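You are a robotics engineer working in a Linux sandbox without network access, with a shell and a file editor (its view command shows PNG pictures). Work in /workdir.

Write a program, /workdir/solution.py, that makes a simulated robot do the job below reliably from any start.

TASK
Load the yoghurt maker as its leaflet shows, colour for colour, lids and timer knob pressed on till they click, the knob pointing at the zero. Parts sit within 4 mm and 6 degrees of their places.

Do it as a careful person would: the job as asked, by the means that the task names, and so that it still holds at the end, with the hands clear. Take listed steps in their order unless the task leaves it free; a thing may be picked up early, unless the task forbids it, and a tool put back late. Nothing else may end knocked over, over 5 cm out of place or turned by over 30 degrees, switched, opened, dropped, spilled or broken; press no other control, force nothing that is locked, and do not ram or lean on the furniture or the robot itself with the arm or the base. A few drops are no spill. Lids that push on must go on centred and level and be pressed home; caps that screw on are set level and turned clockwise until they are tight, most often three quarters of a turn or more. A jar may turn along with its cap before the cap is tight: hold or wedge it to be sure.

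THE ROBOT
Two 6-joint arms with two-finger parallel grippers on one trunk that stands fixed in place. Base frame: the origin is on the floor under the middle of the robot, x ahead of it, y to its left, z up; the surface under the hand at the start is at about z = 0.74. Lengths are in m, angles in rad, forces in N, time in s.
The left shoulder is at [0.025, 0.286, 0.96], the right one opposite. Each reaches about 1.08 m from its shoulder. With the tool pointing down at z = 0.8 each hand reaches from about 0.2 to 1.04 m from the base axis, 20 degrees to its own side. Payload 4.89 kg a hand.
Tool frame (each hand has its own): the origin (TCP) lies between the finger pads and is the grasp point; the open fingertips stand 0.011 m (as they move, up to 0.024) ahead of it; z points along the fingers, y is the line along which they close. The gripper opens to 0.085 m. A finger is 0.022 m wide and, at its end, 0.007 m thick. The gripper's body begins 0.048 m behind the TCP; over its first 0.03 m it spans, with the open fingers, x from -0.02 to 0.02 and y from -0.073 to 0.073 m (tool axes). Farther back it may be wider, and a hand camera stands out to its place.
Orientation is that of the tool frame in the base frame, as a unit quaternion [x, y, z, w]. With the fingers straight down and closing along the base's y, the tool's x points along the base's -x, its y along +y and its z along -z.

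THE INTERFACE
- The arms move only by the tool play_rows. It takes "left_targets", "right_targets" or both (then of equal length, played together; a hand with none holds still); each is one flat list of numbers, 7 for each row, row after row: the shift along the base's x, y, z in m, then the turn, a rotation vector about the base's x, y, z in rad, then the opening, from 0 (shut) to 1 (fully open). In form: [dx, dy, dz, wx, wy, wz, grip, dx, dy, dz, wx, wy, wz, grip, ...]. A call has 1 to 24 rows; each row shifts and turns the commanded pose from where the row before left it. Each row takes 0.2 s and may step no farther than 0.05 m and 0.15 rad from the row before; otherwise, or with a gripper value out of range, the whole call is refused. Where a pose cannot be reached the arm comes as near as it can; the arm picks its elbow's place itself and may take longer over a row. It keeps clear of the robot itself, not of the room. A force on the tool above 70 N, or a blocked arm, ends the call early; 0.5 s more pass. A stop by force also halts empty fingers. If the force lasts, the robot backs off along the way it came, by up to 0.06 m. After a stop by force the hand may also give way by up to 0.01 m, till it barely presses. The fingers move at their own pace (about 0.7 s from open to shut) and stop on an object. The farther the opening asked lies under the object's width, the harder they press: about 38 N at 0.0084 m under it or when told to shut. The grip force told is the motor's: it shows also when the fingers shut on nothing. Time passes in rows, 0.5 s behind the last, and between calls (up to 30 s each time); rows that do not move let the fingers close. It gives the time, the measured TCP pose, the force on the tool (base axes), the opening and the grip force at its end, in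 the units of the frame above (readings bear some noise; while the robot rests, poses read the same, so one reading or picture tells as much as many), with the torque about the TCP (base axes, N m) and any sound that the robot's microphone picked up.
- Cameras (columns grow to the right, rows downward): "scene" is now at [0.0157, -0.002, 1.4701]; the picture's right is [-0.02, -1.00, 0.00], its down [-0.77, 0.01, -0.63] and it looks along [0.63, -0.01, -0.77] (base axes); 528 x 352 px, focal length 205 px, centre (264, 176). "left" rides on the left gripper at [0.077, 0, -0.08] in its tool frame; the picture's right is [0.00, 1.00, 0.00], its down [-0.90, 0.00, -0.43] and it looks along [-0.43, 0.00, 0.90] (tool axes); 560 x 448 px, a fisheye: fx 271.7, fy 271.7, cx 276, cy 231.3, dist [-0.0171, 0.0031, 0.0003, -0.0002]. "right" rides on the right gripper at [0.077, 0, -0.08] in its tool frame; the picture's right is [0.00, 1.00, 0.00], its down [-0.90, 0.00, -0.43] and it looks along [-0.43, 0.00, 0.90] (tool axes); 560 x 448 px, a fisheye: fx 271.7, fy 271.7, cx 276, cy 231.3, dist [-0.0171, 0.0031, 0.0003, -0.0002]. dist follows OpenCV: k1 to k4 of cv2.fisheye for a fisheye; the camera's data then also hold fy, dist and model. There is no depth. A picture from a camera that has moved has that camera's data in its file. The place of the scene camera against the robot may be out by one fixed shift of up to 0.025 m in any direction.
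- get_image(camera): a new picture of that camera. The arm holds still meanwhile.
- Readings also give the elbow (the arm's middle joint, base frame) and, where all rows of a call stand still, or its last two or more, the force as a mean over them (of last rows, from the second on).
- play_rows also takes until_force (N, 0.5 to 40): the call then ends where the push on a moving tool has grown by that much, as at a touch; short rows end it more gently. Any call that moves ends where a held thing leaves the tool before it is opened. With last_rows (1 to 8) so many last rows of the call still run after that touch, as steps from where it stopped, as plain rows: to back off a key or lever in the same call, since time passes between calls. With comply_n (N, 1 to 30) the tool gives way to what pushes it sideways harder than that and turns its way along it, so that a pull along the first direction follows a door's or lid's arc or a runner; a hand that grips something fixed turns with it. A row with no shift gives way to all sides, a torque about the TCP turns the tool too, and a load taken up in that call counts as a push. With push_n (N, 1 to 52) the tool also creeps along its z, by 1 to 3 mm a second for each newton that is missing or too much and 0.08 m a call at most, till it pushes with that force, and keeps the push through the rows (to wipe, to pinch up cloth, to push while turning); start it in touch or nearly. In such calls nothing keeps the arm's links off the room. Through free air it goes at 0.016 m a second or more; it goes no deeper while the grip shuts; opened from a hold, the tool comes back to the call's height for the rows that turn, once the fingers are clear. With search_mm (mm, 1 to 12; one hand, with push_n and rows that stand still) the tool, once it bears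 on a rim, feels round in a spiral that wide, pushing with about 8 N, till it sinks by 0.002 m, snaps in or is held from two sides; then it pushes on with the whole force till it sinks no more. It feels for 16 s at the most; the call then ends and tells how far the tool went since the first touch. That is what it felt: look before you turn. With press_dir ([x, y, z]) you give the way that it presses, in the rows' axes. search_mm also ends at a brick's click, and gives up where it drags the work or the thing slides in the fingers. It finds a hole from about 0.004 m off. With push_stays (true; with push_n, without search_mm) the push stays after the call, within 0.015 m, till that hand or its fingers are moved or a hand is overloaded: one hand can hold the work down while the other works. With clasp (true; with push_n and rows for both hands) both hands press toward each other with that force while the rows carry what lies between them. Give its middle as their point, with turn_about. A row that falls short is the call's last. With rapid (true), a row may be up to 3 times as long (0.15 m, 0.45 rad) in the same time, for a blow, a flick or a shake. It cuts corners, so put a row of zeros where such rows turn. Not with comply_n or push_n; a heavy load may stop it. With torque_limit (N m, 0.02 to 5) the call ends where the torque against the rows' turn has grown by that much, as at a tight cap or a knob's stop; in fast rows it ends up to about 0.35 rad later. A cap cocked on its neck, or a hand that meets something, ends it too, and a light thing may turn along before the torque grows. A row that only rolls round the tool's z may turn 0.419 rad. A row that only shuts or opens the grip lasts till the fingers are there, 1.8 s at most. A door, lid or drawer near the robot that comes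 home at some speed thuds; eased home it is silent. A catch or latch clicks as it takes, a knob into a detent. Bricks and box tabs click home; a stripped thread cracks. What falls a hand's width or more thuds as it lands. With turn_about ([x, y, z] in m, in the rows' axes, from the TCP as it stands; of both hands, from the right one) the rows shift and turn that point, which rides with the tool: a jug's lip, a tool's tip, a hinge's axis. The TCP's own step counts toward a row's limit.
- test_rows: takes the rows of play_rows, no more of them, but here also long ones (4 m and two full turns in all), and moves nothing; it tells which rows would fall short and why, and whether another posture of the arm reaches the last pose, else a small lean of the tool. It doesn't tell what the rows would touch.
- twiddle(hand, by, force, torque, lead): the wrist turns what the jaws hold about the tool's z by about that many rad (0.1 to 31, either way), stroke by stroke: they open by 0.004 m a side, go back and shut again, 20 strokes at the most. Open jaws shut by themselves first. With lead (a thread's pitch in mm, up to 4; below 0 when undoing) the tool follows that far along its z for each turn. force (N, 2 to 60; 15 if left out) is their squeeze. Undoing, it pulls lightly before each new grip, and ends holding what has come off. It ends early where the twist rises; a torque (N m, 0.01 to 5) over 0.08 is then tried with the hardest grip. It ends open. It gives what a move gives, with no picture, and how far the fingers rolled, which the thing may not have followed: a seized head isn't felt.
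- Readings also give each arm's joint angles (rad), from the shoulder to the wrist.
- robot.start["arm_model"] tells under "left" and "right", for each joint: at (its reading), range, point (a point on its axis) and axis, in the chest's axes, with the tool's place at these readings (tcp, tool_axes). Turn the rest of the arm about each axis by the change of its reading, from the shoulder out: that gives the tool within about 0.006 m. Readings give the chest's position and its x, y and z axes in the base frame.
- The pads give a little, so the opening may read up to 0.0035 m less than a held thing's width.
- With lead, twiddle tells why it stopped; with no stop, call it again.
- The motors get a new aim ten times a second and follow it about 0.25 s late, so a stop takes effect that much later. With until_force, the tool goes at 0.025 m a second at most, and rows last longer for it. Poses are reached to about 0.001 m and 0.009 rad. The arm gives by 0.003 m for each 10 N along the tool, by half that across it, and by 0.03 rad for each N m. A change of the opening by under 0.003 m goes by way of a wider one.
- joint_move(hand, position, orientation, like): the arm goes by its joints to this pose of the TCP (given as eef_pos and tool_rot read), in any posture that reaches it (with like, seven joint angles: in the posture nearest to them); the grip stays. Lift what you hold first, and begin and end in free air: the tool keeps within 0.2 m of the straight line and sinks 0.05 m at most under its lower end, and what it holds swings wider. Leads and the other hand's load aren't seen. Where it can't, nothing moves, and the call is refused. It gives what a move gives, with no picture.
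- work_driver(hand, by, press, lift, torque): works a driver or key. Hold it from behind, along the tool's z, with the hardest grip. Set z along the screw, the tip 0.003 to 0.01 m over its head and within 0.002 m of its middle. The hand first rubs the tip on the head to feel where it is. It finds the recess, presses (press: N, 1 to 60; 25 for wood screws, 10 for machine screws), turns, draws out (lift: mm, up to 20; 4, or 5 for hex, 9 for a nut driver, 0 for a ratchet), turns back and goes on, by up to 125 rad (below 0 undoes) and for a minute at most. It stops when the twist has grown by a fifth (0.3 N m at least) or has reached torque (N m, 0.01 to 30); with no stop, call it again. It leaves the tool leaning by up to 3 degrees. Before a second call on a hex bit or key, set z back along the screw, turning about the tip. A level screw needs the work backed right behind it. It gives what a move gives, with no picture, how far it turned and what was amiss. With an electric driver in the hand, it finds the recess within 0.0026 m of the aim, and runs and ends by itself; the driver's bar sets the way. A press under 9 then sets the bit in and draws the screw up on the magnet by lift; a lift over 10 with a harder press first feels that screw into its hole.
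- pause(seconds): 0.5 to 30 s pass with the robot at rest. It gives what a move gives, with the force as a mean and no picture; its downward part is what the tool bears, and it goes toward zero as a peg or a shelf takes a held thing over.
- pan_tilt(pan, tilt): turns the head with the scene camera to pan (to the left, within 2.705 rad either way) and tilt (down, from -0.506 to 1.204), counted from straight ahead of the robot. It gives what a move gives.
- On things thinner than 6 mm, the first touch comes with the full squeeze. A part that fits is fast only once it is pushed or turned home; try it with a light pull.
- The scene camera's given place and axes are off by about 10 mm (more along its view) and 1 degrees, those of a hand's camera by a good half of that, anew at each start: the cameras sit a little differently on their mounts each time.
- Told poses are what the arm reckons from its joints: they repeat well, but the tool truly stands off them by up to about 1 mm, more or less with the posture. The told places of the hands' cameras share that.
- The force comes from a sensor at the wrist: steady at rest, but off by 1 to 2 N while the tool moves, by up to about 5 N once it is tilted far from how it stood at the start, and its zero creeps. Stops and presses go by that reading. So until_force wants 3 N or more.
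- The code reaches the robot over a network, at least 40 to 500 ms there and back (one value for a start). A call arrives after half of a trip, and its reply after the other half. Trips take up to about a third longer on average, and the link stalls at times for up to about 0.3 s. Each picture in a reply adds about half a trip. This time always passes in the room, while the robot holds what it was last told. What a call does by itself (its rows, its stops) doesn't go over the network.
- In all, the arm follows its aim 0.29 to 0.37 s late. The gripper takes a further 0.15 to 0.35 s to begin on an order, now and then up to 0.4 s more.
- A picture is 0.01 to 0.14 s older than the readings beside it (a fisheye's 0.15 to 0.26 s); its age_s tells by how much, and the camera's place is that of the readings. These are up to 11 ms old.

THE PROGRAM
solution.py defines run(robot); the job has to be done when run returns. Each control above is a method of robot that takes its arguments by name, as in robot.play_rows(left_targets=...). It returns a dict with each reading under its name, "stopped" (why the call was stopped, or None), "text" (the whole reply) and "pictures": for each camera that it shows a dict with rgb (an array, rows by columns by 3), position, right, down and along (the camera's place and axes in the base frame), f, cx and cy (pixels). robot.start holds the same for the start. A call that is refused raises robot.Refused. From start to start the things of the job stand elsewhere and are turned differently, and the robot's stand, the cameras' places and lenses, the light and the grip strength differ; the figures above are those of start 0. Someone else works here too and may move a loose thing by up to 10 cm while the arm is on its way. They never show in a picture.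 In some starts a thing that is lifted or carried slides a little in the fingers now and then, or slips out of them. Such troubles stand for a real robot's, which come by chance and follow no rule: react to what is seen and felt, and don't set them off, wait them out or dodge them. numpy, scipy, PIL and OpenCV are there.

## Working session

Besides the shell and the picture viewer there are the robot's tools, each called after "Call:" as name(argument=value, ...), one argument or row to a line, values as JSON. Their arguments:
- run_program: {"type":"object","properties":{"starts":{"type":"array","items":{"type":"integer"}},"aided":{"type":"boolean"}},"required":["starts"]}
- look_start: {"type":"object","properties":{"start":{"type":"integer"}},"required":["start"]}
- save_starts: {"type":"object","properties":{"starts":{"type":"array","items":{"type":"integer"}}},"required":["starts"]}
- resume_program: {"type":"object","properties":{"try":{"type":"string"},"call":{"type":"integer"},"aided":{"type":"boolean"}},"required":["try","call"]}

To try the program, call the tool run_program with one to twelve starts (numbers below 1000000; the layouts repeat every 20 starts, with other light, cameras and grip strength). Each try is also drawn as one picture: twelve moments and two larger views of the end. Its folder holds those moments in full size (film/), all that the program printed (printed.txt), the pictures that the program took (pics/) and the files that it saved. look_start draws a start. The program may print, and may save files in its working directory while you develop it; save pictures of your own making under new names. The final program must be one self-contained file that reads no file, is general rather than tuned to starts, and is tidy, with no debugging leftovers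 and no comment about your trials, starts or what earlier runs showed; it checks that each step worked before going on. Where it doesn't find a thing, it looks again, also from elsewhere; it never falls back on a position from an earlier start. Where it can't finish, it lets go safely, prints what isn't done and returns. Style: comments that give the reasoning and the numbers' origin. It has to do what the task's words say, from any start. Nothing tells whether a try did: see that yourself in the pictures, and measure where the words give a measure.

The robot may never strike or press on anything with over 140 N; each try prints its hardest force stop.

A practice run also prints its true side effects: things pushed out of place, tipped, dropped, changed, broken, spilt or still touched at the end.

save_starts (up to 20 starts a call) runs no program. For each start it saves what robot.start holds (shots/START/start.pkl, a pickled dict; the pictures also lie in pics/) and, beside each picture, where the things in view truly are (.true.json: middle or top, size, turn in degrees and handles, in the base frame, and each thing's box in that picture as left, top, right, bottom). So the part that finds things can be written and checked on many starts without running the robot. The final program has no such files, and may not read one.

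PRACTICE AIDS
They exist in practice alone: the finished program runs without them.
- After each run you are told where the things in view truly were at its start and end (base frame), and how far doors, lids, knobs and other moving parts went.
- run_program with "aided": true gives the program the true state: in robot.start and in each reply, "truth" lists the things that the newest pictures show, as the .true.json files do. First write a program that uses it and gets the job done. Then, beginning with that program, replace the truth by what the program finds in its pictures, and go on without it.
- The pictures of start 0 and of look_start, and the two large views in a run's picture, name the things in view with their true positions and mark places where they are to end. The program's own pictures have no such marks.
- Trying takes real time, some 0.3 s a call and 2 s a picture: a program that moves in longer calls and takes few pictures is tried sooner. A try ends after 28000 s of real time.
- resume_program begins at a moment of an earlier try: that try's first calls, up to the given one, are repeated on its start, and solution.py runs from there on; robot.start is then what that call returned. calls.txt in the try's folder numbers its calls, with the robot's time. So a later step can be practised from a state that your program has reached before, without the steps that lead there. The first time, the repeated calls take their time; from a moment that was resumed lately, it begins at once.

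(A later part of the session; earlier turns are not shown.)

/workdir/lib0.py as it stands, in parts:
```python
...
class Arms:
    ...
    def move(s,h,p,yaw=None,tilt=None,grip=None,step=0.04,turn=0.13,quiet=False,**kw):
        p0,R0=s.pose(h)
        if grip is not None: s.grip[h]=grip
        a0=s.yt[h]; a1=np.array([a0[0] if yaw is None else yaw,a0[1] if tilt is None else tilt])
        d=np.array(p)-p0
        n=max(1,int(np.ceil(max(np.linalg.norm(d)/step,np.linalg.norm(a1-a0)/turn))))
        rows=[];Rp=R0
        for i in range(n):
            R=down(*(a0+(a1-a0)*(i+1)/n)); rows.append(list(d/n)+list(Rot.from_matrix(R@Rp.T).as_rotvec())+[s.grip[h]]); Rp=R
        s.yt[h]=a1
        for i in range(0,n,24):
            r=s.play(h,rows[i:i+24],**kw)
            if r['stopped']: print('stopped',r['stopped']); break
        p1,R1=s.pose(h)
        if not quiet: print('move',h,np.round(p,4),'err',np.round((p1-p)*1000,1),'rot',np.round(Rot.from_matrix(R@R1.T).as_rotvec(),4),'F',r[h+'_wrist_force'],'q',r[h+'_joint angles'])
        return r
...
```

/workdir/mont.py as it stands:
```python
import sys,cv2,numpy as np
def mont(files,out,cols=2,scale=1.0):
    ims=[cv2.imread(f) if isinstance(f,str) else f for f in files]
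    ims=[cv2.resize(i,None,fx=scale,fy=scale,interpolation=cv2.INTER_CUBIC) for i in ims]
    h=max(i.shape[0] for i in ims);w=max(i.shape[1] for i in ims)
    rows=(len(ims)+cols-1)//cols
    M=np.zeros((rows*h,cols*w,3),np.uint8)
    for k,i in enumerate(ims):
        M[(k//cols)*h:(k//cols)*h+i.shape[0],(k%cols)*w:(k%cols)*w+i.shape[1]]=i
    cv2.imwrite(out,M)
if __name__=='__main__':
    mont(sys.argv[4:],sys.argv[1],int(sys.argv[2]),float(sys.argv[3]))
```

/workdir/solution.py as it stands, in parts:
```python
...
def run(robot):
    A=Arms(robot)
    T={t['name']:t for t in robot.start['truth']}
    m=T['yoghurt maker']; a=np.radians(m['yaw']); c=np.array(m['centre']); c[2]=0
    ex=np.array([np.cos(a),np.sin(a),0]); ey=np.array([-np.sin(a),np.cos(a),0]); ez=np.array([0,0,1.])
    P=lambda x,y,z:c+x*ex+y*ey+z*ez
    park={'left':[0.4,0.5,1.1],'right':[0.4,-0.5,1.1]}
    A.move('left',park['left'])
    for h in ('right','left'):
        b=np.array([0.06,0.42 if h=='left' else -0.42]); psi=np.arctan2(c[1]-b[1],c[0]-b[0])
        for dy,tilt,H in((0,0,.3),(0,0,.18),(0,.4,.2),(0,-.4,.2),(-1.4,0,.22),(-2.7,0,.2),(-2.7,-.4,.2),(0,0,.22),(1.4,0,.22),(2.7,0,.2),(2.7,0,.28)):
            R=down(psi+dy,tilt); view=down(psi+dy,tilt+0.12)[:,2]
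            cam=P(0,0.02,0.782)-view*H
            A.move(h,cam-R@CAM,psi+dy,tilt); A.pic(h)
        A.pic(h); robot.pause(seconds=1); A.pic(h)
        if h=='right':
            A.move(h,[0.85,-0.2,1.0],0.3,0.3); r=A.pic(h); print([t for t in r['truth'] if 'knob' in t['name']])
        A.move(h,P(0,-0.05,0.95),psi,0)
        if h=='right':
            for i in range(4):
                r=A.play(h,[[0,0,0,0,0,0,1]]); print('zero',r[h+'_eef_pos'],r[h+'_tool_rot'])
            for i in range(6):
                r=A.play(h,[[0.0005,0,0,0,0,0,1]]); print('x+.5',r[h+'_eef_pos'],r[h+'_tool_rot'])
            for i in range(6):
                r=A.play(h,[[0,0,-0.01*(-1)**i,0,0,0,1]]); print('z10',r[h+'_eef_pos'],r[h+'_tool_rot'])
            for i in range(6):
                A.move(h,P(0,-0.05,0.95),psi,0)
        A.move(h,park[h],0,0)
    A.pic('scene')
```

Call:
run_program(
  starts=[16],
  aided=true,
)

```text
start 16: the program crashed; ended at 19 s after 12 calls; force stops 0; side effects: none; picture: runs/004_start16/film.png
truly, at the start (base frame, m): pink yoghurt pot middle [0.553, 0.141, 0.773], turned 171.0 degrees; brown yoghurt pot middle [0.481, -0.06, 0.773], turned 133.0 degrees; white yoghurt pot middle [0.738, 0.181, 0.773], turned -82.0 degrees; pink yoghurt pot middle [0.447, 0.046, 0.773], turned 104.0 degrees; brown yoghurt pot middle [0.647, 0.218, 0.773], turned 85.0 degrees; white yoghurt pot middle [0.621, 0.091, 0.773], turned -129.0 degrees; clear hood middle [0.86, 0.06, 0.79], turned 131.0 degrees; red pot lid middle [0.989, -0.182, 0.747], turned 29.0 degrees; brown pot lid middle [0.907, -0.308, 0.747], turned -36.0 degrees; blue pot lid middle [0.751, -0.33, 0.747], turned -33.0 degrees; red pot lid middle [0.838, -0.377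, 0.747], turned 153.0 degrees; brown pot lid middle [0.859, -0.245, 0.747], turned 149.0 degrees; blue pot lid middle [1.092, -0.201, 0.747], turned 97.0 degrees; yoghurt maker middle [0.706, -0.1, 0.761], turned -45.0 degrees; yoghurt maker leaflet middle [0.988, 0.231, 0.873], turned -46.0 degrees
truly, at the end (base frame, m): pink yoghurt pot middle [0.553, 0.141, 0.773], turned 171.0 degrees; brown yoghurt pot middle [0.481, -0.06, 0.773], turned 133.0 degrees; white yoghurt pot middle [0.738, 0.181, 0.773], turned -82.0 degrees; pink yoghurt pot middle [0.447, 0.046, 0.773], turned 104.0 degrees; brown yoghurt pot middle [0.647, 0.218, 0.773], turned 85.0 degrees; white yoghurt pot middle [0.621, 0.091, 0.773], turned -129.0 degrees; clear hood middle [0.86, 0.06, 0.79], turned 131.0 degrees; red pot lid middle [0.989, -0.182, 0.747], turned 29.0 degrees; brown pot lid middle [0.907, -0.308, 0.747], turned -36.0 degrees; blue pot lid middle [0.751, -0.33, 0.747], turned -33.0 degrees; red pot lid middle [0.838, -0.377, 0.747], turned 153.0 degrees; brown pot lid middle [0.859, -0.245, 0.747], turned 149.0 degrees; timer knob middle [0.985, -0.054, 0.749], turned -32.0 degrees; yoghurt maker middle [0.706, -0.1, 0.761], turned -45.0 degrees; pizza box lid flap middle [1.031, -0.372, 0.741], turned to 0.0 degrees (shut 90.0, open 0.0); yoghurt maker leaflet middle [0.988, 0.231, 0.873], turned -46.0 degrees
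truly, parts that move: pizza box lid flap turns from 90 (shut) to 0 (open) degrees: 0 at the start, 0 to 0 on the way, 0 at the end
move left [0.4 0.5 1.1] err [ 0.4 -0.7  0.4] rot [0.002 0.002 0.   ] F [0.3, 0.1, -0.4] q [-0.625, -0.41, 0.0, 2.0, 1.59, 1.567, -0.625]
move right [ 0.757  -0.0676  0.9998] err [-0.3 -0.5  0.4] rot [ 0.0048 -0.003  -0.0024] F [-0.3, -0.6, -0.2] q [0.297, 0.719, 0.0, 0.948, 1.662, 1.574, -0.166]
move right [ 0.7698 -0.0612  0.8807] err [1.1 0.1 0.2] rot [-0.0058 -0.0014  0.    ] F [-0.2, -0.5, 0.2] q [0.297, 0.827, 0.0, 1.065, 1.894, 1.566, -0.164]
move right [ 0.7226 -0.0847  0.9119] err [-0.3 -0.5 -0.3] rot [-0.0016  0.0049  0.0048] F [-0.5, 0.3, 0.5] q [0.262, 0.548, 0.0, 1.642, 2.588, 1.497, -0.178]
move right [ 0.8053 -0.0437  0.8705] err [-9.6 -4.5  3.7] rot [-0.0371  0.0759  0.0003] F [0.8, 0.1, 0.1] q [0.318, 1.269, 0.0, 0.178, 1.133, 1.614, -0.134]
move right [ 0.75   -0.1268  0.9204] err [ 0.5  1.8 -0.5] rot [ 0.0215  0.0025 -0.036 ] F [0.5, -0.2, -0.3] q [0.232, 0.686, 0.0, 1.215, 1.899, 1.592, 1.136]
Traceback (most recent call last):
  File "solution.py", line 49, in run
    A.move(h,cam-R@CAM,psi+dy,tilt); A.pic(h)
    ~~~~~~^^^^^^^^^^^^^^^^^^^^^^^^^
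  File "solution.py", line 29, in move
    r=s.play(h,rows[i:i+24],**kw)
  File "solution.py", line 16, in play
    s.last=s.r.play_rows(**{h+'_targets':[float(x) for r in rows for x in r]},**kw)
           ~~~~~~~~~~~~~^^^^^^^^^^^^^^^^^^^^^^^^^^^^^^^^^^^^^^^^^^^^^^^^^^^^^^^^^^^
Refused: row 1 steps farther than a row can; nothing moved
```

```bash
cd /workdir; python3 - <<'E'
import pickle,numpy as np
for s in (0,1,16):
  am=pickle.load(open(f'shots/{s}/start.pkl','rb'))['arm_model']
  for h in am:
    m=am[h];P=np.array(m['point']);ax=np.array(m['axis']);el=ax[1];er=np.array([el[1],-el[0],0])
    print(h,[tuple(np.round([(p-P[0])@er,(p-P[0])@el,p[2]],4).tolist()) for p in list(P[[1,3,4,5,6]])+[np.array(m['tcp'])]])
E
sed -i 's/n=max(1,int(np.ceil(max(np.linalg.norm(d)\/step,np.linalg.norm(a1-a0)\/turn))))/e0=Rot.from_matrix(R0@down(*a0).T).as_rotvec(); n=max(1,int(np.ceil(max(np.linalg.norm(d)\/step,(np.linalg.norm(a1-a0)+np.linalg.norm(e0))\/turn))))/; s/R=down(\*(a0+(a1-a0)\*(i+1)\/n)); rows/R=Rot.from_rotvec(e0*(1-(i+1)\/n)).as_matrix()@down(*(a0+(a1-a0)*(i+1)\/n)); rows/' lib0.py
python3 - <<'E'
s=open('/workdir/solution.py').read()
s=open('/workdir/lib0.py').read()+s[s.index('def run'):]
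s=s.replace("(0,-.4,.2),","").replace("(-2.7,0,.2),(-2.7,-.4,.2),","(-2.7,0,.2),(-2.7,-.4,.2),(-1.4,.3,.2),")
s=s.replace("for dy,tilt,H in((0,0,.3),","for dy,tilt,H in((0,0.1,.28),")
open('/workdir/solution.py','w').write(s)
E
```

```text
left [(0.0001, -0.138, 0.0), (0.0389, -0.007, 0.4232), (0.4284, -0.0071, 0.3782), (0.4284, -0.1341, 0.3782), (0.5281, -0.1336, 0.2779), (0.5276, -0.1331, 0.1359)]
right [(-0.0, 0.138, 0.0), (0.0804, 0.007, 0.4173), (0.4608, 0.007, 0.3228), (0.4609, 0.134, 0.3228), (0.561, 0.134, 0.2229), (0.5612, 0.134, 0.0809)]
left [(0.0, -0.138, 0.0), (0.0106, -0.007, 0.4249), (0.3829, -0.007, 0.3022), (0.3829, -0.134, 0.3022), (0.4828, -0.1341, 0.2021), (0.4827, -0.1342, 0.0601)]
right [(0.0, 0.138, 0.0), (0.067, 0.007, 0.4197), (0.4511, 0.0069, 0.3414), (0.4511, 0.1339, 0.3414), (0.551, 0.1341, 0.2413), (0.551, 0.1343, 0.0993)]
left [(0.0, -0.138, 0.0), (0.081, -0.007, 0.4172), (0.4449, -0.007, 0.2715), (0.4449, -0.134, 0.2715), (0.5448, -0.1339, 0.1715), (0.5448, -0.1338, 0.0294)]
right [(-0.0, 0.138, 0.0), (0.0757, 0.007, 0.4182), (0.4556, 0.007, 0.3213), (0.4556, 0.134, 0.3213), (0.5555, 0.1341, 0.2213), (0.5556, 0.1341, 0.0792)]
```

Call:
run_program(
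  starts=[3],
  aided=true,
)

```text
start 3: the program ran to its end; ended at 122 s after 80 calls; force stops 0; side effects: none; picture: runs/005_start3/film.png
truly, at the start (base frame, m): pink yoghurt pot middle [0.349, 0.163, 0.773], turned 154.0 degrees; brown yoghurt pot middle [0.4, 0.086, 0.773], turned -89.0 degrees; white yoghurt pot middle [0.476, 0.257, 0.773], turned 140.0 degrees; pink yoghurt pot middle [0.54, 0.329, 0.773], turned -120.0 degrees; brown yoghurt pot middle [0.611, 0.256, 0.773], turned -28.0 degrees; white yoghurt pot middle [0.508, 0.154, 0.773], turned 138.0 degrees; clear hood middle [0.769, 0.156, 0.79], turned 142.0 degrees; red pot lid middle [0.848, -0.012, 0.747], turned -52.0 degrees; brown pot lid middle [0.842, -0.202, 0.747], turned -164.0 degrees; blue pot lid middle [0.633, -0.201, 0.747], turned 138.0 degrees; red pot lid middle [0.789, -0.278, 0.747], turned -126.0 degrees; brown pot lid middle [0.695, -0.16, 0.747], turned 130.0 degrees; blue pot lid middle [0.879, -0.106, 0.747], turned -107.0 degrees; timer knob middle [0.915, 0.029, 0.749], turned 69.0 degrees; yoghurt maker middle [0.6, 0.006, 0.761], turned -45.0 degrees; pizza box lid flap middle [0.925, -0.266, 0.741], turned to 0.0 degrees (shut 90.0, open 0.0)
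truly, at the end (base frame, m): pink yoghurt pot middle [0.349, 0.163, 0.773], turned 154.0 degrees; brown yoghurt pot middle [0.4, 0.086, 0.773], turned -89.0 degrees; white yoghurt pot middle [0.476, 0.257, 0.773], turned 140.0 degrees; pink yoghurt pot middle [0.54, 0.329, 0.773], turned -120.0 degrees; brown yoghurt pot middle [0.611, 0.256, 0.773], turned -28.0 degrees; white yoghurt pot middle [0.508, 0.154, 0.773], turned 138.0 degrees; clear hood middle [0.769, 0.156, 0.79], turned 142.0 degrees; red pot lid middle [0.848, -0.012, 0.747], turned -52.0 degrees; brown pot lid middle [0.842, -0.202, 0.747], turned -164.0 degrees; blue pot lid middle [0.633, -0.201, 0.747], turned 138.0 degrees; red pot lid middle [0.789, -0.278, 0.747], turned -126.0 degrees; brown pot lid middle [0.695, -0.16, 0.747], turned 130.0 degrees; blue pot lid middle [0.879, -0.106, 0.747], turned -107.0 degrees; timer knob middle [0.915, 0.029, 0.749], turned 69.0 degrees
truly, parts that move: pizza box lid flap turns from 90 (shut) to 0 (open) degrees: 0 at the start, 0 to 0 on the way, 0 at the end; pizza box lid turns from 90 (shut) to 0 (open) degrees: 0 at the start, 0 to 0 on the way, 0 at the end
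0.0, -0.5, -0.2] q [0.449, 0.4, 0.0, 1.588, 1.988, 1.571, -0.213]
move right [ 0.5646 -0.0294  0.95  ] err [ 0.7 -0.7 -0.1] rot [ 0.      0.     -0.0028] F [0.2, -0.2, -0.3] q [0.445, 0.401, 0.0, 1.588, 1.99, 1.571, -0.223]
move right [ 0.5646 -0.0294  0.95  ] err [-0.5  0.2 -0.1] rot [ 0.      0.     -0.0002] F [-0.1, 0.2, -0.2] q [0.449, 0.4, 0.0, 1.59, 1.99, 1.571, -0.222]
move right [ 0.4 -0.5  1.1] err [ 0.2  0.7 -1.2] rot [-0.006  0.    -0.004] F [0.0, 0.2, -0.1] q [-0.625, -0.408, 0.0, 2.002, 1.59, 1.567, -0.628]
move left [0.6328 0.0058 0.9833] err [-0.9 -0.1  0.8] rot [-0.0067 -0.0006 -0.0001] F [-0.3, 0.3, 0.2] q [0.431, 0.483, 0.0, 1.4, 1.977, 1.555, -0.223]
move left [ 0.6581 -0.0136  0.8807] err [ 0.7 -0.4 -0.9] rot [ 0.0082 -0.0007 -0.0024] F [-0.4, 0.6, 0.7] q [0.442, 0.691, 0.0, 1.318, 2.012, 1.562, -0.211]
move left [0.6163 0.0185 0.9119] err [-0.3 -0.1  0.5] rot [-0.0006  0.0082 -0.0027] F [1.3, 0.7, 1.3] q [0.394, 0.436, 0.0, 1.822, 2.655, 1.473, -0.241]
move left [ 0.5906 -0.0247  0.9204] err [0.5 0.2 0.3] rot [-0.0027  0.0007  0.0036] F [-0.1, 0.0, 0.0] q [0.503, 0.55, 0.0, 1.442, 1.99, 1.574, -1.553]
move left [0.5623 0.0313 0.9006] err [0.6 0.3 0.6] rot [0.0006 0.006  0.002 ] F [-0.2, -0.4, 0.5] q [0.445, 0.445, 0.0, 1.663, 2.115, 1.573, -2.911]
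move left [0.5212 0.0402 0.8705] err [-0.  -0.1 -0.2] rot [-0.005  -0.0047  0.0013] F [0.9, 0.5, 1.2] q [0.511, 0.37, 0.0, 2.07, 2.817, 1.688, -2.866]
move left [0.6069 0.0063 0.9109] err [-0.2  0.9 -0.3] rot [-0.0009 -0.0012 -0.0052] F [-0.6, 1.2, 0.7] q [0.344, 0.532, 0.0, 1.515, 2.005, 1.276, -1.71]
move left [ 0.6543 -0.0107  0.9204] err [-0.4 -0.5  0.4] rot [-0.0013  0.0025 -0.0005] F [-0.8, -0.2, -0.2] q [0.445, 0.642, 0.0, 1.288, 1.932, 1.573, -0.208]
move left [0.6514 0.0545 0.9204] err [ 0.9 -0.   0.1] rot [0.0037 0.0015 0.0005] F [0.0, 0.0, -0.7] q [0.358, 0.555, 0.0, 1.435, 1.991, 1.567, 1.105]
move left [0.5899 0.0673 0.9006] err [-0.9 -0.1 -0.2] rot [ 0.0034 -0.0021 -0.0018] F [-0.3, 0.6, -0.3] q [0.374, 0.449, 0.0, 1.658, 2.107, 1.567, 2.421]
move left [0.5943 0.0588 0.98  ] err [0.5 0.1 0.7] rot [-0.0051  0.0031 -0.0018] F [-0.7, 0.0, -0.5] q [0.386, 0.389, 0.0, 1.52, 1.911, 1.576, 2.433]
move left [ 0.5646 -0.0294  0.95  ] err [ 0.9  0.5 -0.9] rot [-0.0076  0.0026  0.004 ] F [-0.7, 0.7, 0.3] q [0.529, 0.487, 0.0, 1.461, 1.946, 1.578, -0.129]
move left [0.4 0.5 1.1] err [0.  0.2 0.4] rot [0.006 0.    0.   ] F [-0.7, 0.0, 0.1] q [-0.628, -0.41, 0.0, 1.998, 1.587, 1.567, -0.628]
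```

```bash
cd /workdir; head -c 6000 runs/005_start3/printed.txt
```

```text
move left [0.4 0.5 1.1] err [-0.1  0.1  0.1] rot [0.004 0.004 0.   ] F [0.1, 0.2, -0.5] q [-0.628, -0.412, 0.0, 2.002, 1.59, 1.567, -0.628]
move right [0.6326 0.0347 0.9833] err [ 0.   0.4 -0.5] rot [-0.001  -0.0009  0.0009] F [0.2, -0.8, -0.2] q [0.48, 0.541, 0.0, 1.316, 1.953, 1.552, -0.185]
move right [0.6577 0.0545 0.8807] err [ 0.   0.1 -0.2] rot [ 0.0044 -0.0006  0.0035] F [-0.2, 0.1, 0.0] q [0.496, 0.749, 0.0, 1.211, 1.957, 1.573, -0.169]
move right [0.6163 0.0218 0.9119] err [ 0.4 -0.6  0.9] rot [-0.0011  0.0048 -0.0016] F [0.5, -1.3, -0.1] q [0.452, 0.483, 0.0, 1.744, 2.623, 1.487, -0.202]
move right [ 0.6518 -0.0137  0.9204] err [-0.3  0.4 -0.4] rot [-0.0012  0.0026 -0.0019] F [0.1, -0.1, 0.0] q [0.415, 0.604, 0.0, 1.354, 1.962, 1.571, 1.143]
move right [ 0.5905 -0.0274  0.9006] err [ 0.1 -0.5 -1. ] rot [ 0.0023  0.0038 -0.0005] F [0.5, -0.2, -0.1] q [0.433, 0.499, 0.0, 1.581, 2.084, 1.574, 2.466]
move right [ 0.5718 -0.065   0.8705] err [-0.2  0.5  0.2] rot [-0.0038 -0.002  -0.0021] F [0.3, -0.8, 0.2] q [0.272, 0.391, 0.0, 2.0, 2.667, 1.272, 2.344]
move right [0.6258 0.0097 0.9109] err [ 0.2 -0.1  0.8] rot [-0.0032 -0.0001 -0.0007] F [-0.6, -0.6, 0.3] q [0.557, 0.595, 0.0, 1.447, 2.129, 1.857, 1.276]
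move right [0.6539 0.0515 0.9204] err [-0.3  0.2 -0.6] rot [0.0019 0.0007 0.0017] F [0.1, 0.0, -0.4] q [0.494, 0.7, 0.0, 1.19, 1.892, 1.573, -0.173]
move right [0.59   0.0647 0.9204] err [-0.8  0.1  0.6] rot [-0.0031 -0.0052  0.0013] F [0.3, -0.3, -0.4] q [0.552, 0.606, 0.0, 1.347, 1.95, 1.566, -1.515]
move right [0.5624 0.0082 0.9006] err [ 0.7  0.4 -0.8] rot [-0.0022  0.0018 -0.0043] F [0.5, 0.4, 0.1] q [0.501, 0.501, 0.0, 1.578, 2.082, 1.569, -2.873]
move right [0.5718 0.0104 0.98  ] err [-0.2 -0.5  0.3] rot [-0.002  -0.0002 -0.0023] F [0.4, -0.5, -0.1] q [0.496, 0.443, 0.0, 1.445, 1.888, 1.569, -2.875]
move right [ 0.85 -0.2   1.  ] err [ 0.4  1.8 -0.6] rot [-0.0041 -0.0002  0.005 ] F [-0.1, -1.1, 0.2] q [0.091, 0.661, 0.0, 1.152, 2.107, 1.504, -0.194]
[{'name': 'timer knob', 'centre': [0.915, 0.029, 0.749], 'size': [0.032, 0.032, 0.018], 'yaw': 69.0, 'tilt': 0, 'foot_top_z': [0.74, 0.758]}]
move right [ 0.5646 -0.0294  0.95  ] err [-0.9  0.2 -0.4] rot [ 0.0012  0.0025 -0.0002] F [0.2, -0.2, 0.0] q [0.449, 0.4, 0.0, 1.592, 1.993, 1.574, -0.22]
zero [0.564, -0.0291, 0.9501] [-0.329, 0.944, 0.0, 0.0]
zero [0.564, -0.0291, 0.9501] [-0.329, 0.944, 0.0, 0.0]
zero [0.564, -0.029, 0.9501] [-0.329, 0.944, 0.0, 0.0]
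zero [0.564, -0.0291, 0.9501] [-0.329, 0.944, 0.0, 0.0]
x+.5 [0.5648, -0.0291, 0.9501] [-0.329, 0.944, 0.0, 0.0]
x+.5 [0.5649, -0.0291, 0.9501] [-0.328, 0.945, 0.0, 0.0]
x+.5 [0.5659, -0.029, 0.9501] [-0.329, 0.944, 0.0, 0.0]
x+.5 [0.5659, -0.029, 0.9501] [-0.328, 0.945, 0.0, 0.0]
x+.5 [0.5669, -0.0291, 0.9499] [-0.329, 0.944, 0.0, 0.0]
x+.5 [0.5669, -0.0291, 0.9499] [-0.328, 0.945, 0.0, 0.0]
z10 [0.5669, -0.0288, 0.9398] [-0.328, 0.945, 0.0, 0.0]
z10 [0.5667, -0.0288, 0.9496] [-0.328, 0.945, 0.0, 0.0]
z10 [0.5668, -0.0288, 0.94] [-0.328, 0.945, 0.0, 0.0]
z10 [0.5667, -0.0291, 0.9495] [-0.328, 0.945, 0.0, 0.0]
z10 [0.5666, -0.0289, 0.9399] [-0.328, 0.945, 0.0, 0.0]
z10 [0.5666, -0.029, 0.95] [-0.329, 0.944, 0.0, 0.0]
move right [ 0.5646 -0.0294  0.95  ] err [ 0.2  0.3 -0.3] rot [ 0.      0.     -0.0002] F [0.2, -0.2, -0.3] q [0.447, 0.401, 0.0, 1.588, 1.99, 1.571, -0.222]
move right [ 0.5646 -0.0294  0.95  ] err [ 0.5 -0.5 -0.1] rot [ 0.      0.     -0.0028] F [-0.1, -0.1, 0.2] q [0.447, 0.4, 0.0, 1.59, 1.99, 1.571, -0.223]
move right [ 0.5646 -0.0294  0.95  ] err [ 0.2  0.3 -0.2] rot [ 0.      0.     -0.0002] F [-0.1, 0.3, 0.3] q [0.447, 0.401, 0.0, 1.587, 1.99, 1.571, -0.222]
move right [ 0.5646 -0.0294  0.95  ] err [-0.8  0.2  0.9] rot [0.    0.    0.008] F [0.0, -0.5, -0.2] q [0.449, 0.4, 0.0, 1.588, 1.988, 1.571, -0.213]
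move right [ 0.5646 -0.0294  0.95  ] err [ 0.7 -0.7 -0.1] rot [ 0.      0.     -0.0028] F [0.2, -0.2, -0.3] q [0.445, 0.401, 0.0, 1.588, 1.99, 1.571, -0.223]
move right [ 0.5646 -0.0294  0.95  ] err [-0.5  0.2 -0.1] rot [ 0.      0.     -0.0002] F [-0.1, 0.2, -0.2] q [0.449, 0.4, 0.0, 1.59, 1.99, 1.571, -0.222]
move right [ 0.4 -0.5  1.1] err [ 0.2  0.7 -1.2] rot [-0.006  0.    -0.004] F [0.0, 0.2, -0.1] q [-0.625, -0.408, 0.0, 2.002, 1.59, 1.567, -0.628]
move left [0.6328 0.0058 0.9833] err [-0.9 -0.1  0.8] rot [-0.0067 -0.0006 -0.0001] F [-0.3, 0.3, 0.2] q [0.431, 0.483, 0.0, 1.4, 1.977, 1.555, -0.223]
move left [ 0.6581 -0.0136  0.8807] err [ 0.7 -0.4 -0.9] rot [ 0.0082 -0.0007 -0.0024] F [-0.4, 0.6, 0.7] q [0.442, 0.691, 0.0, 1.318, 2.012, 1.562, -0.211]
move left [0.6163 0.0185 0.9119] err [-0.3 -0.1  0.5] rot [-0.0006  0.0082 -0.0027] F [1.3, 0.7, 1.3] q [0.394, 0.436, 0.0, 1.822, 2.655, 1.473, -0.241]
move left [ 0.5906 -0.0247  0.9204] err [0.5 0.2 0.3] rot [-0.0027  0.0007  0.0036] F [-0.1, 0.0, 0.0] q [0.503, 0.55, 0.0, 1.442, 1.99, 1.574, -1.553]
move left [0.5623 0.0313 0.9006] err [0.6 0.3 0.6] rot [0.0006 0.006  0.002 ] F [-0.2, -0.4, 0.5] q [0.445, 0.445, 0.0, 1.663, 2.115, 1.573, -2.911]
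move left [0.5212 0.0402 0.8705] err [-0.  -0.1 -0.2] rot [-0.005  -0.0047  0.0013] F [0.9, 0.5, 1.2] q [0.511, 0.37, 0.0, 2.07, 2.817, 1.688, -2.866]
move left [0.6069 0.0063 0.9109] err [-0.2  0.9 -0.3] rot [-0.0009 -0.0012 -0.0052] F [-0.6, 1.2, 0.7] q [0.344, 0.532, 0.0, 1.515, 2.005, 1.276, -1.71]
move left [ 0.6543 -0.0107  0.9204] err [-0.4 -0.5  0.4] rot [-0.0013  0.0025 -0.0005] F [-0.8, -0.2, -0.2] q [0.445, 0.642, 0.0, 1.288, 1.932, 1.573, -0.208]
move left [0.6514 0.0545 0.9204] err [ 0.9 -0.   0.1] rot [0.0037 0.0015 0.0005] F [0.0, 0.0, -0.7] q [0.358, 0.555, 0.0, 1.435, 1.991, 1.567, 1.105]
move left [0.5899 0.0673 0.9006] err [-0.9 -0.1 -0.2] rot [ 0.0034 -0.0021 -0.0018] F [-0.3, 0.6, -0.3] q [0.374, 0.449, 0.0, 1.658, 2.107, 1.567, 2.421]
move left [0.5943 0.0588 0.98  ] err [0.5 0.1 0.7] rot [-0.0051  0.0031 -0.0018] F [-0.7, 0.0, -0.5] q [0.386, 0.389, 0.0, 1.52, 1.911, 1.576, 2.433]
move left [ 0.5646 -0.0294  0.95  ] err [ 0.9  0.5
```

```bash
cd /workdir; cat > vis0.py <<'E'
import numpy as np, cv2, json, glob
from scipy.spatial.transform import Rotation as Rot
from scipy.ndimage import map_coordinates
from scipy.optimize import least_squares
def load(path):
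    d=json.load(open(path.replace('.png','.json'))); d['rgb']=cv2.imread(path)[...,::-1].copy(); return d
class View:
    def __init__(s,d,mount=np.zeros(6)):
        s.d=d; s.rgb=d['rgb']; s.p0=np.array(d['position'],float)
        s.A0=Rot.from_matrix(np.array([d['right'],d['down'],d['along']],float).T).as_matrix()
        s.f=np.array([d['f'],d.get('fy',d['f'])]); s.c=np.array([d['cx'],d['cy']]); s.k=d.get('dist')
        s.lab=cv2.cvtColor(cv2.GaussianBlur(s.rgb.astype(np.float32)/255,(0,0),0.7),cv2.COLOR_RGB2Lab)
        s.set(mount)
    def set(s,m):
        s.p=s.p0+s.A0@m[:3]; s.A=s.A0@Rot.from_rotvec(m[3:6]).as_matrix()
    def project(s,P):
        q=(P-s.p)@s.A; r=np.hypot(q[...,0],q[...,1])+1e-12
        if s.k is None: return q[...,:2]/np.maximum(q[...,2:],1e-6)*s.f+s.c
        t=np.arctan2(r,q[...,2]); k=s.k; t2=t*t
        return q[...,:2]*(t*(1+t2*(k[0]+t2*(k[1]+t2*(k[2]+t2*k[3]))))/r)[...,None]*s.f+s.c
    def rays(s,uv):
        x=(uv-s.c)/s.f
        if s.k is None: q=np.concatenate([x,np.ones_like(x[...,:1])],-1)
        else:
            td=np.linalg.norm(x,axis=-1)+1e-12; t=td; k=s.k
            for _ in range(5): t2=t*t; t=td/(1+t2*(k[0]+t2*(k[1]+t2*(k[2]+t2*k[3]))))
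            q=np.concatenate([x*(np.sin(t)/td)[...,None],np.cos(t)[...,None]],-1)
        return q@s.A.T
    def onplane(s,uv,z):
        r=s.rays(uv); return s.p+r*((z-s.p[2])/r[...,2])[...,None]
    def ortho(s,c,a,z,half,res,img=None):
        xs=np.arange(-half[0],half[0],res); ys=np.arange(half[1],-half[1],-res)
        X,Y=np.meshgrid(xs,ys)
        P=np.stack([c[0]+X*np.cos(a)-Y*np.sin(a),c[1]+X*np.sin(a)+Y*np.cos(a),X*0+z],-1)
        uv=s.project(P).astype(np.float32)
        return cv2.remap(s.rgb if img is None else img,uv[...,0],uv[...,1],cv2.INTER_CUBIC)
E
python3 - <<'E'
from vis0 import *
from mont import mont
fs=sorted(glob.glob('runs/005_start3/pics/*_right.png'))[1:]
print(fs)
ims=[]
for f in fs[:12]:
    v=View(load(f)); o=v.ortho((0.6,0.006),-np.pi/4,0.782,(.14,.14),0.0006)[...,::-1].copy()
    for k in range(-2,3):
        q=int((0.14+k*0.05)/0.0006); o[q,::4]=(0,255,255); o[::4,q]=(0,255,255)
    ims.append(o)
mont(ims,'v/a.png',4,1)
E
```

```text
['runs/005_start3/pics/003_right.png', 'runs/005_start3/pics/006_right.png', 'runs/005_start3/pics/008_right.png', 'runs/005_start3/pics/011_right.png', 'runs/005_start3/pics/013_right.png', 'runs/005_start3/pics/016_right.png', 'runs/005_start3/pics/018_right.png', 'runs/005_start3/pics/021_right.png', 'runs/005_start3/pics/023_right.png', 'runs/005_start3/pics/026_right.png', 'runs/005_start3/pics/028_right.png', 'runs/005_start3/pics/029_right.png', 'runs/005_start3/pics/031_right.png', 'runs/005_start3/pics/034_right.png']
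```

View /workdir/v/a.png

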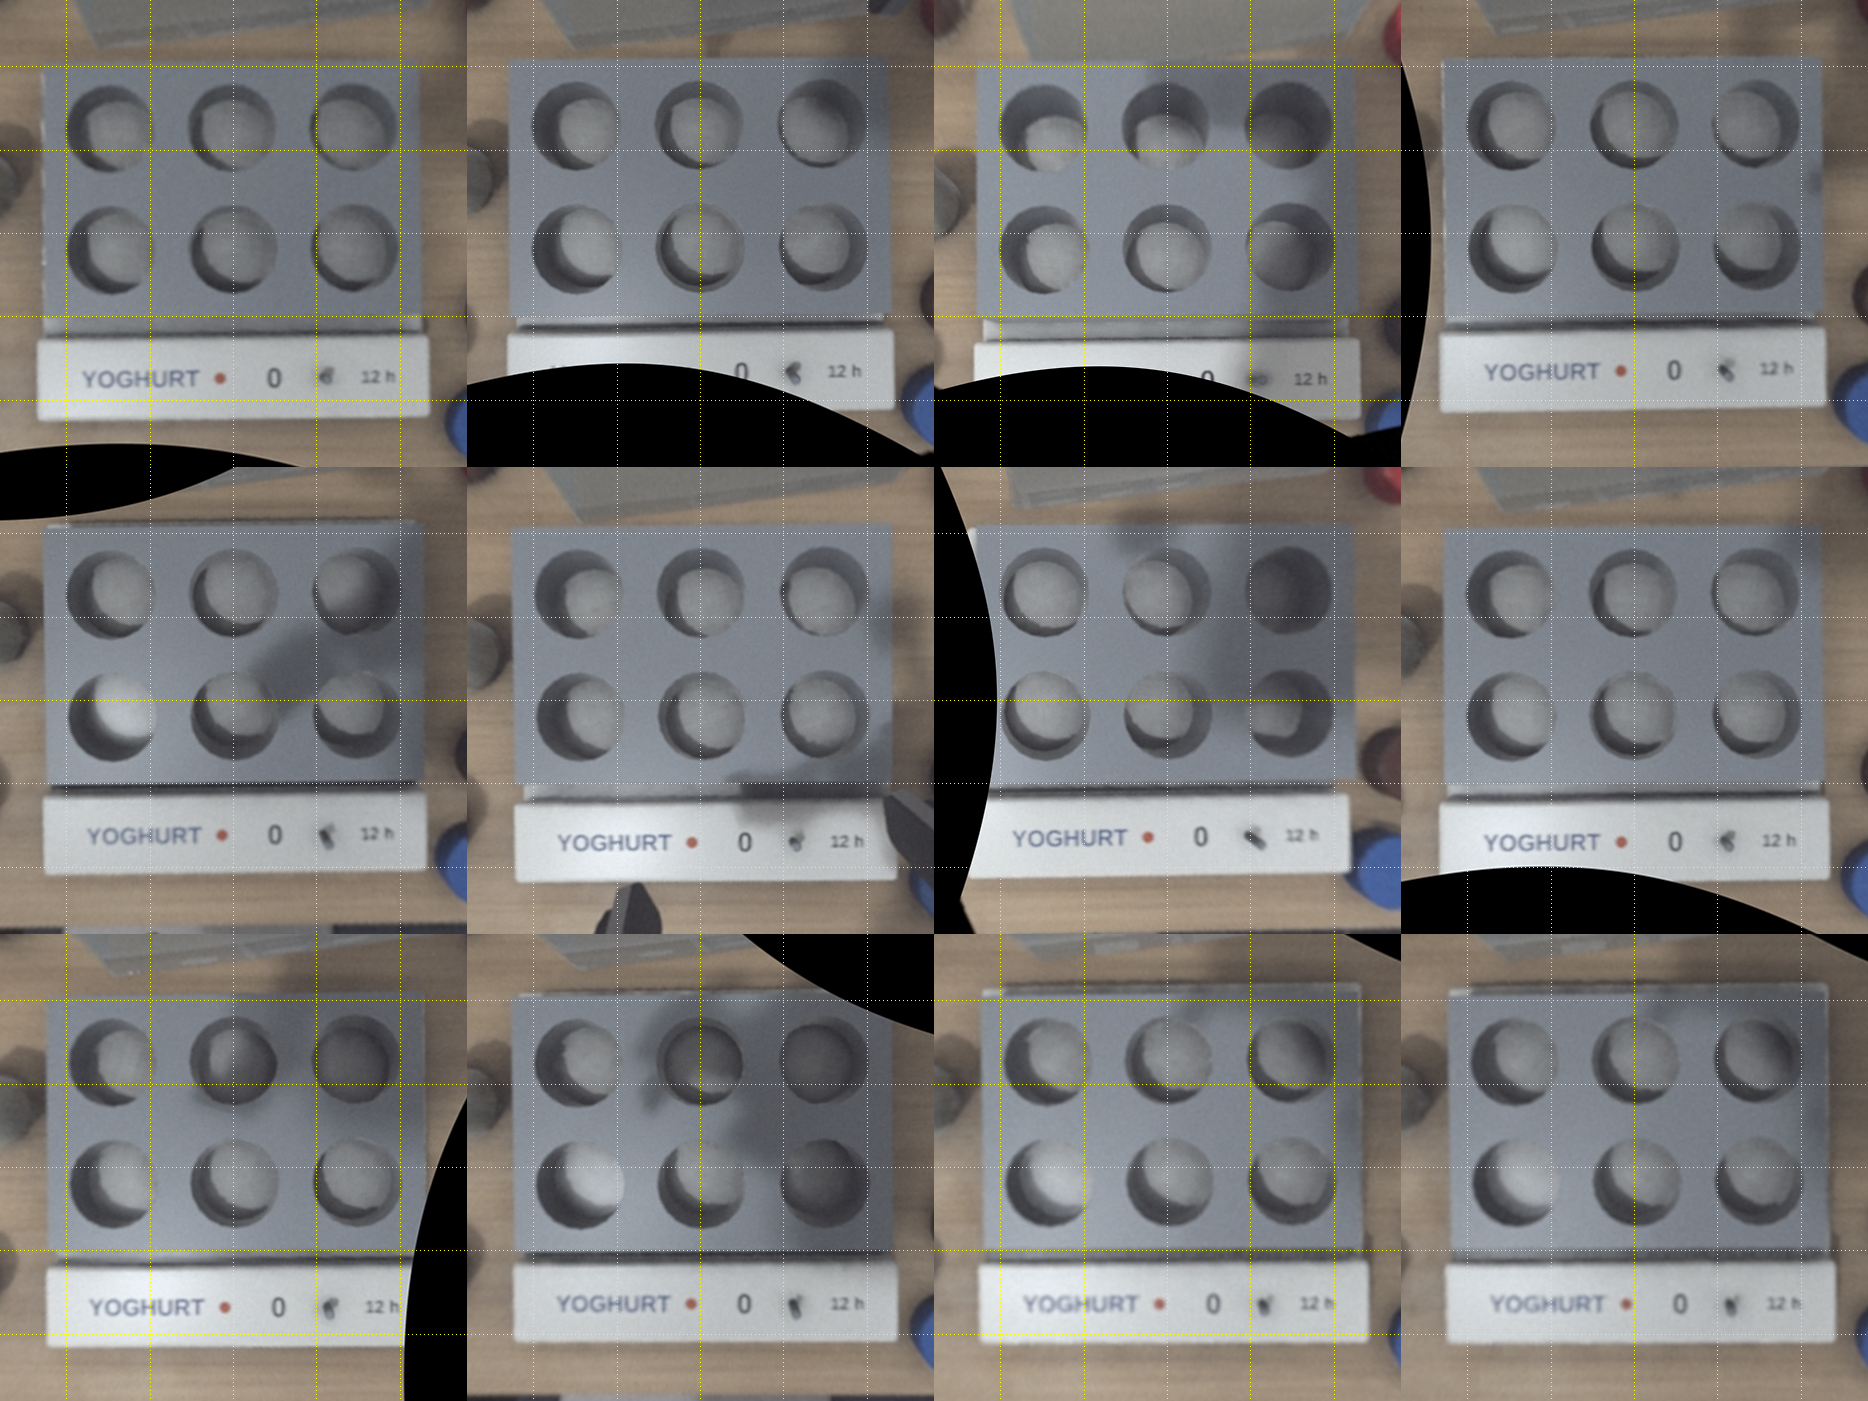

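```bash
cd /workdir; cat >> vis0.py <<'E'
def edges(v,P,N,reach,w=(1,1.5,1.5)):
    """image positions of strongest edge across the contour"""
    uv=v.project(P); T=np.cross(N,[0,0,1.]); t=v.project(P+T*1e-4)-uv; t/=np.linalg.norm(t,axis=1)[:,None]
    n=np.stack([t[:,1],-t[:,0]],1); n*=np.sign(((v.project(P+N*1e-4)-uv)*n).sum(1))[:,None]
    s=np.arange(-reach-0.75,reach+0.76,0.25)
    prof=0
    for o in (-1,0,1):
        q=uv[:,None]+n[:,None]*s[None,:,None]+t[:,None]*o
        prof=prof+np.stack([map_coordinates(v.lab[...,c],[q[...,1],q[...,0]],order=1) for c in range(3)],-1)/3
    g=np.linalg.norm((prof[:,4:]-prof[:,:-4])*w,axis=-1); s=s[2:-2]
    i=g.argmax(1); ok=(i>0)&(i<len(s)-1); i=np.clip(i,1,len(s)-2); r=np.arange(len(i))
    a,b,c=g[r,i-1],g[r,i],g[r,i+1]; off=s[i]+0.25*0.5*(a-c)/(a-2*b+c-1e-9)
    h,wd=v.rgb.shape[:2]; ok&=(uv[:,0]>4)&(uv[:,0]<wd-5)&(uv[:,1]>4)&(uv[:,1]<h-5)
    return uv+n*off[:,None],n,np.where(ok,b,0)
E
cat > ba0.py <<'E'
from vis0 import *
import sys
th=np.linspace(0,2*np.pi,48,endpoint=False); U=np.stack([np.cos(th),np.sin(th),0*th],1)
def model(g):
    x,y,a,z,px,py,r=g; R=Rot.from_euler('z',a).as_matrix()
    C=np.array([[i*px,j*py/2,0] for i in(-1,0,1) for j in(-1,1)])
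    return ((C[:,None]+U*r).reshape(-1,3)@R.T+[x,y,z]),np.tile(U,(6,1))@R.T
for h in('right','left'):
    fs=sorted(glob.glob(f'runs/005_start3/pics/*_{h}.png'))[1:12]
    V=[View(load(f)) for f in fs]
    x=np.r_[np.zeros(6),0.6+.025*.707,0.006+.025*.707,-np.pi/4,0.782,.074,.074,.026]
    for reach in(7,5,3,2,2):
        P,N=model(x[6:]); E=[]
        for v in V: v.set(x[:6]); E.append(edges(v,P,N,reach))
        def res(x,each=False):
            P,N=model(x[6:]); o=[]
            for v,(uv,n,g) in zip(V,E):
                v.set(x[:6]); o.append(((v.project(P)-uv)*n).sum(1)*np.clip(g/4,0,1))
            return o if each else np.concatenate(o+[x[:3]/0.01,x[3:6]/0.02])
        S=least_squares(res,x,loss='soft_l1',f_scale=0.3,x_scale=0.001); x=S.x
    print(h,'mount',np.round(x[:6]*1000,2),'maker',np.round(x[6:],5),np.degrees(x[8]))
    print([round(float(np.median(np.abs(o))),2) for o in res(x,True)])
    np.save(f'v/mount3_{h}.npy',x)
    # per-view pose of the pattern
    for v,(uv,n,g) in zip(V,E):
        def r1(d):
            P,N=model(x[6:]+np.r_[d,0,0,0]); return ((v.project(P)-uv)*n).sum(1)*np.clip(g/4,0,1)
        s=least_squares(r1,np.zeros(4),loss='soft_l1',f_scale=0.3,x_scale=.001); print('   ',np.round(s.x*1000,2),round(float(np.median(np.abs(s.fun))),2))
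E
python3 ba0.py
```

```text
right mount [ -0.27  -4.89   5.4  -13.07  -4.43   6.98] maker [ 0.61961  0.02547 -0.78335  0.78131  0.0714   0.07142  0.02574] -44.88259952403195
[0.14, 0.18, 0.17, 0.15, 0.25, 0.18, 0.17, 0.16, 0.37, 0.33, 0.18]
    [ 0.2   0.01 -0.77 -0.12] 0.13
    [-0.06  0.05 -0.09  0.07] 0.15
    [-0.06  0.07  0.67 -0.1 ] 0.16
    [ 0.06 -0.    0.21  0.04] 0.14
    [-0.32  0.07  1.36 -0.13] 0.16
    [ 0.1   0.19  0.36 -0.3 ] 0.16
    [-0.02  0.14 -0.76  0.12] 0.15
    [-0.04 -0.04 -0.09  0.34] 0.13
    [ 0.54 -0.07  0.22 -0.4 ] 0.16
    [-0.35 -0.3  -1.05 -0.09] 0.16
    [ 0.04 -0.15  0.14  0.19] 0.15
left mount [ 1.33  1.57  1.1  -8.14  3.9  -1.59] maker [ 0.61921  0.02514 -0.78707  0.78222  0.07153  0.07157  0.02588] -45.09552514698465
[0.54, 0.22, 0.2, 0.21, 0.21, 0.17, 0.21, 0.18, 0.21, 0.16, 0.21]
    [ 0.15 -1.08  0.46 -0.08] 0.15
    [-0.11  0.24 -0.31  0.11] 0.16
    [ 0.1  -0.09 -0.17 -0.34] 0.16
    [0.31 0.12 1.1  0.28] 0.16
    [0.17 0.07 0.34 0.06] 0.14
    [-0.04  0.02 -0.62 -0.15] 0.15
    [-0.19  0.01 -0.42  0.13] 0.16
    [ 0.09 -0.1  -1.18  0.01] 0.15
    [-0.12  0.22 -0.01  0.11] 0.15
    [ 0.05  0.07  0.66 -0.05] 0.16
    [-0.07 -0.38  0.53  0.25] 0.12
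```

```bash
cd /workdir; cat > m1.py <<'E'
from vis0 import *
from mont import mont
V=[];X={}
for h in('right','left'):
    x=np.load(f'v/mount3_{h}.npy'); X[h]=x
    V+=[(View(load(f),x[:6]),x) for f in sorted(glob.glob(f'runs/005_start3/pics/*_{h}.png'))[1:12]]
# plane sweep for console height
def o(v,x,cx,cy,z,half,res):
    a=x[8]; c=x[6:8]+np.array([[np.cos(a),-np.sin(a)],[np.sin(a),np.cos(a)]])@[cx,cy]
    return v.ortho(c,a,z+x[9]-0.782,half,res)
for z in np.arange(0.760,0.776,0.001):
    I=[o(v,x,-0.03,-0.115,z,(.06,.012),0.0005).astype(float).mean(2) for v,x in V]
    I=[(i-i.mean())/i.std() for i in I if i.min()>30]
    print(round(z,3),len(I),round(np.mean(I,0).std(),3),end='; ')
def grid(im,half,res,st=0.01):
    im=im[...,::-1].copy()
    for k in np.arange(-30,31):
        q=int(round((half[0]+k*st)/res)); 
        if 0<=q<im.shape[1]: im[::3,q]=(0,255,255) if k else (0,0,255)
        q=int(round((half[1]-k*st)/res))
        if 0<=q<im.shape[0]: im[q,::3]=(0,255,255) if k else (0,0,255)
    return im
import sys
zc=float(sys.argv[1])
I=np.array([o(v,x,0,-0.11,zc,(.13,.04),0.00015) for v,x in V]); A=grid(np.median(I,0).astype(np.uint8),(.13,.04),.00015)
I=np.array([o(v,x,0,0,0.782,(.13,.09),0.00015) for v,x in V]); B=grid(np.median(I,0).astype(np.uint8),(.13,.09),.00015)
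cv2.imwrite('v/a.png',np.vstack([B[:500],A]))
E
python3 m1.py 0.768
```

```text
0.76 20 0.684; 0.761 20 0.703; 0.762 20 0.724; 0.763 20 0.747; 0.764 20 0.772; 0.765 20 0.799; 0.766 20 0.829; 0.767 20 0.861; 0.768 20 0.892; 0.769 20 0.918; 0.77 20 0.935; 0.771 20 0.937; 0.772 20 0.923; 0.773 20 0.895; 0.774 19 0.859; 0.775 19 0.822; 0.776 19 0.786; 
```

```bash
cd /workdir; python3 m1.py 0.7706 >/dev/null
```

```text
(no output)
```

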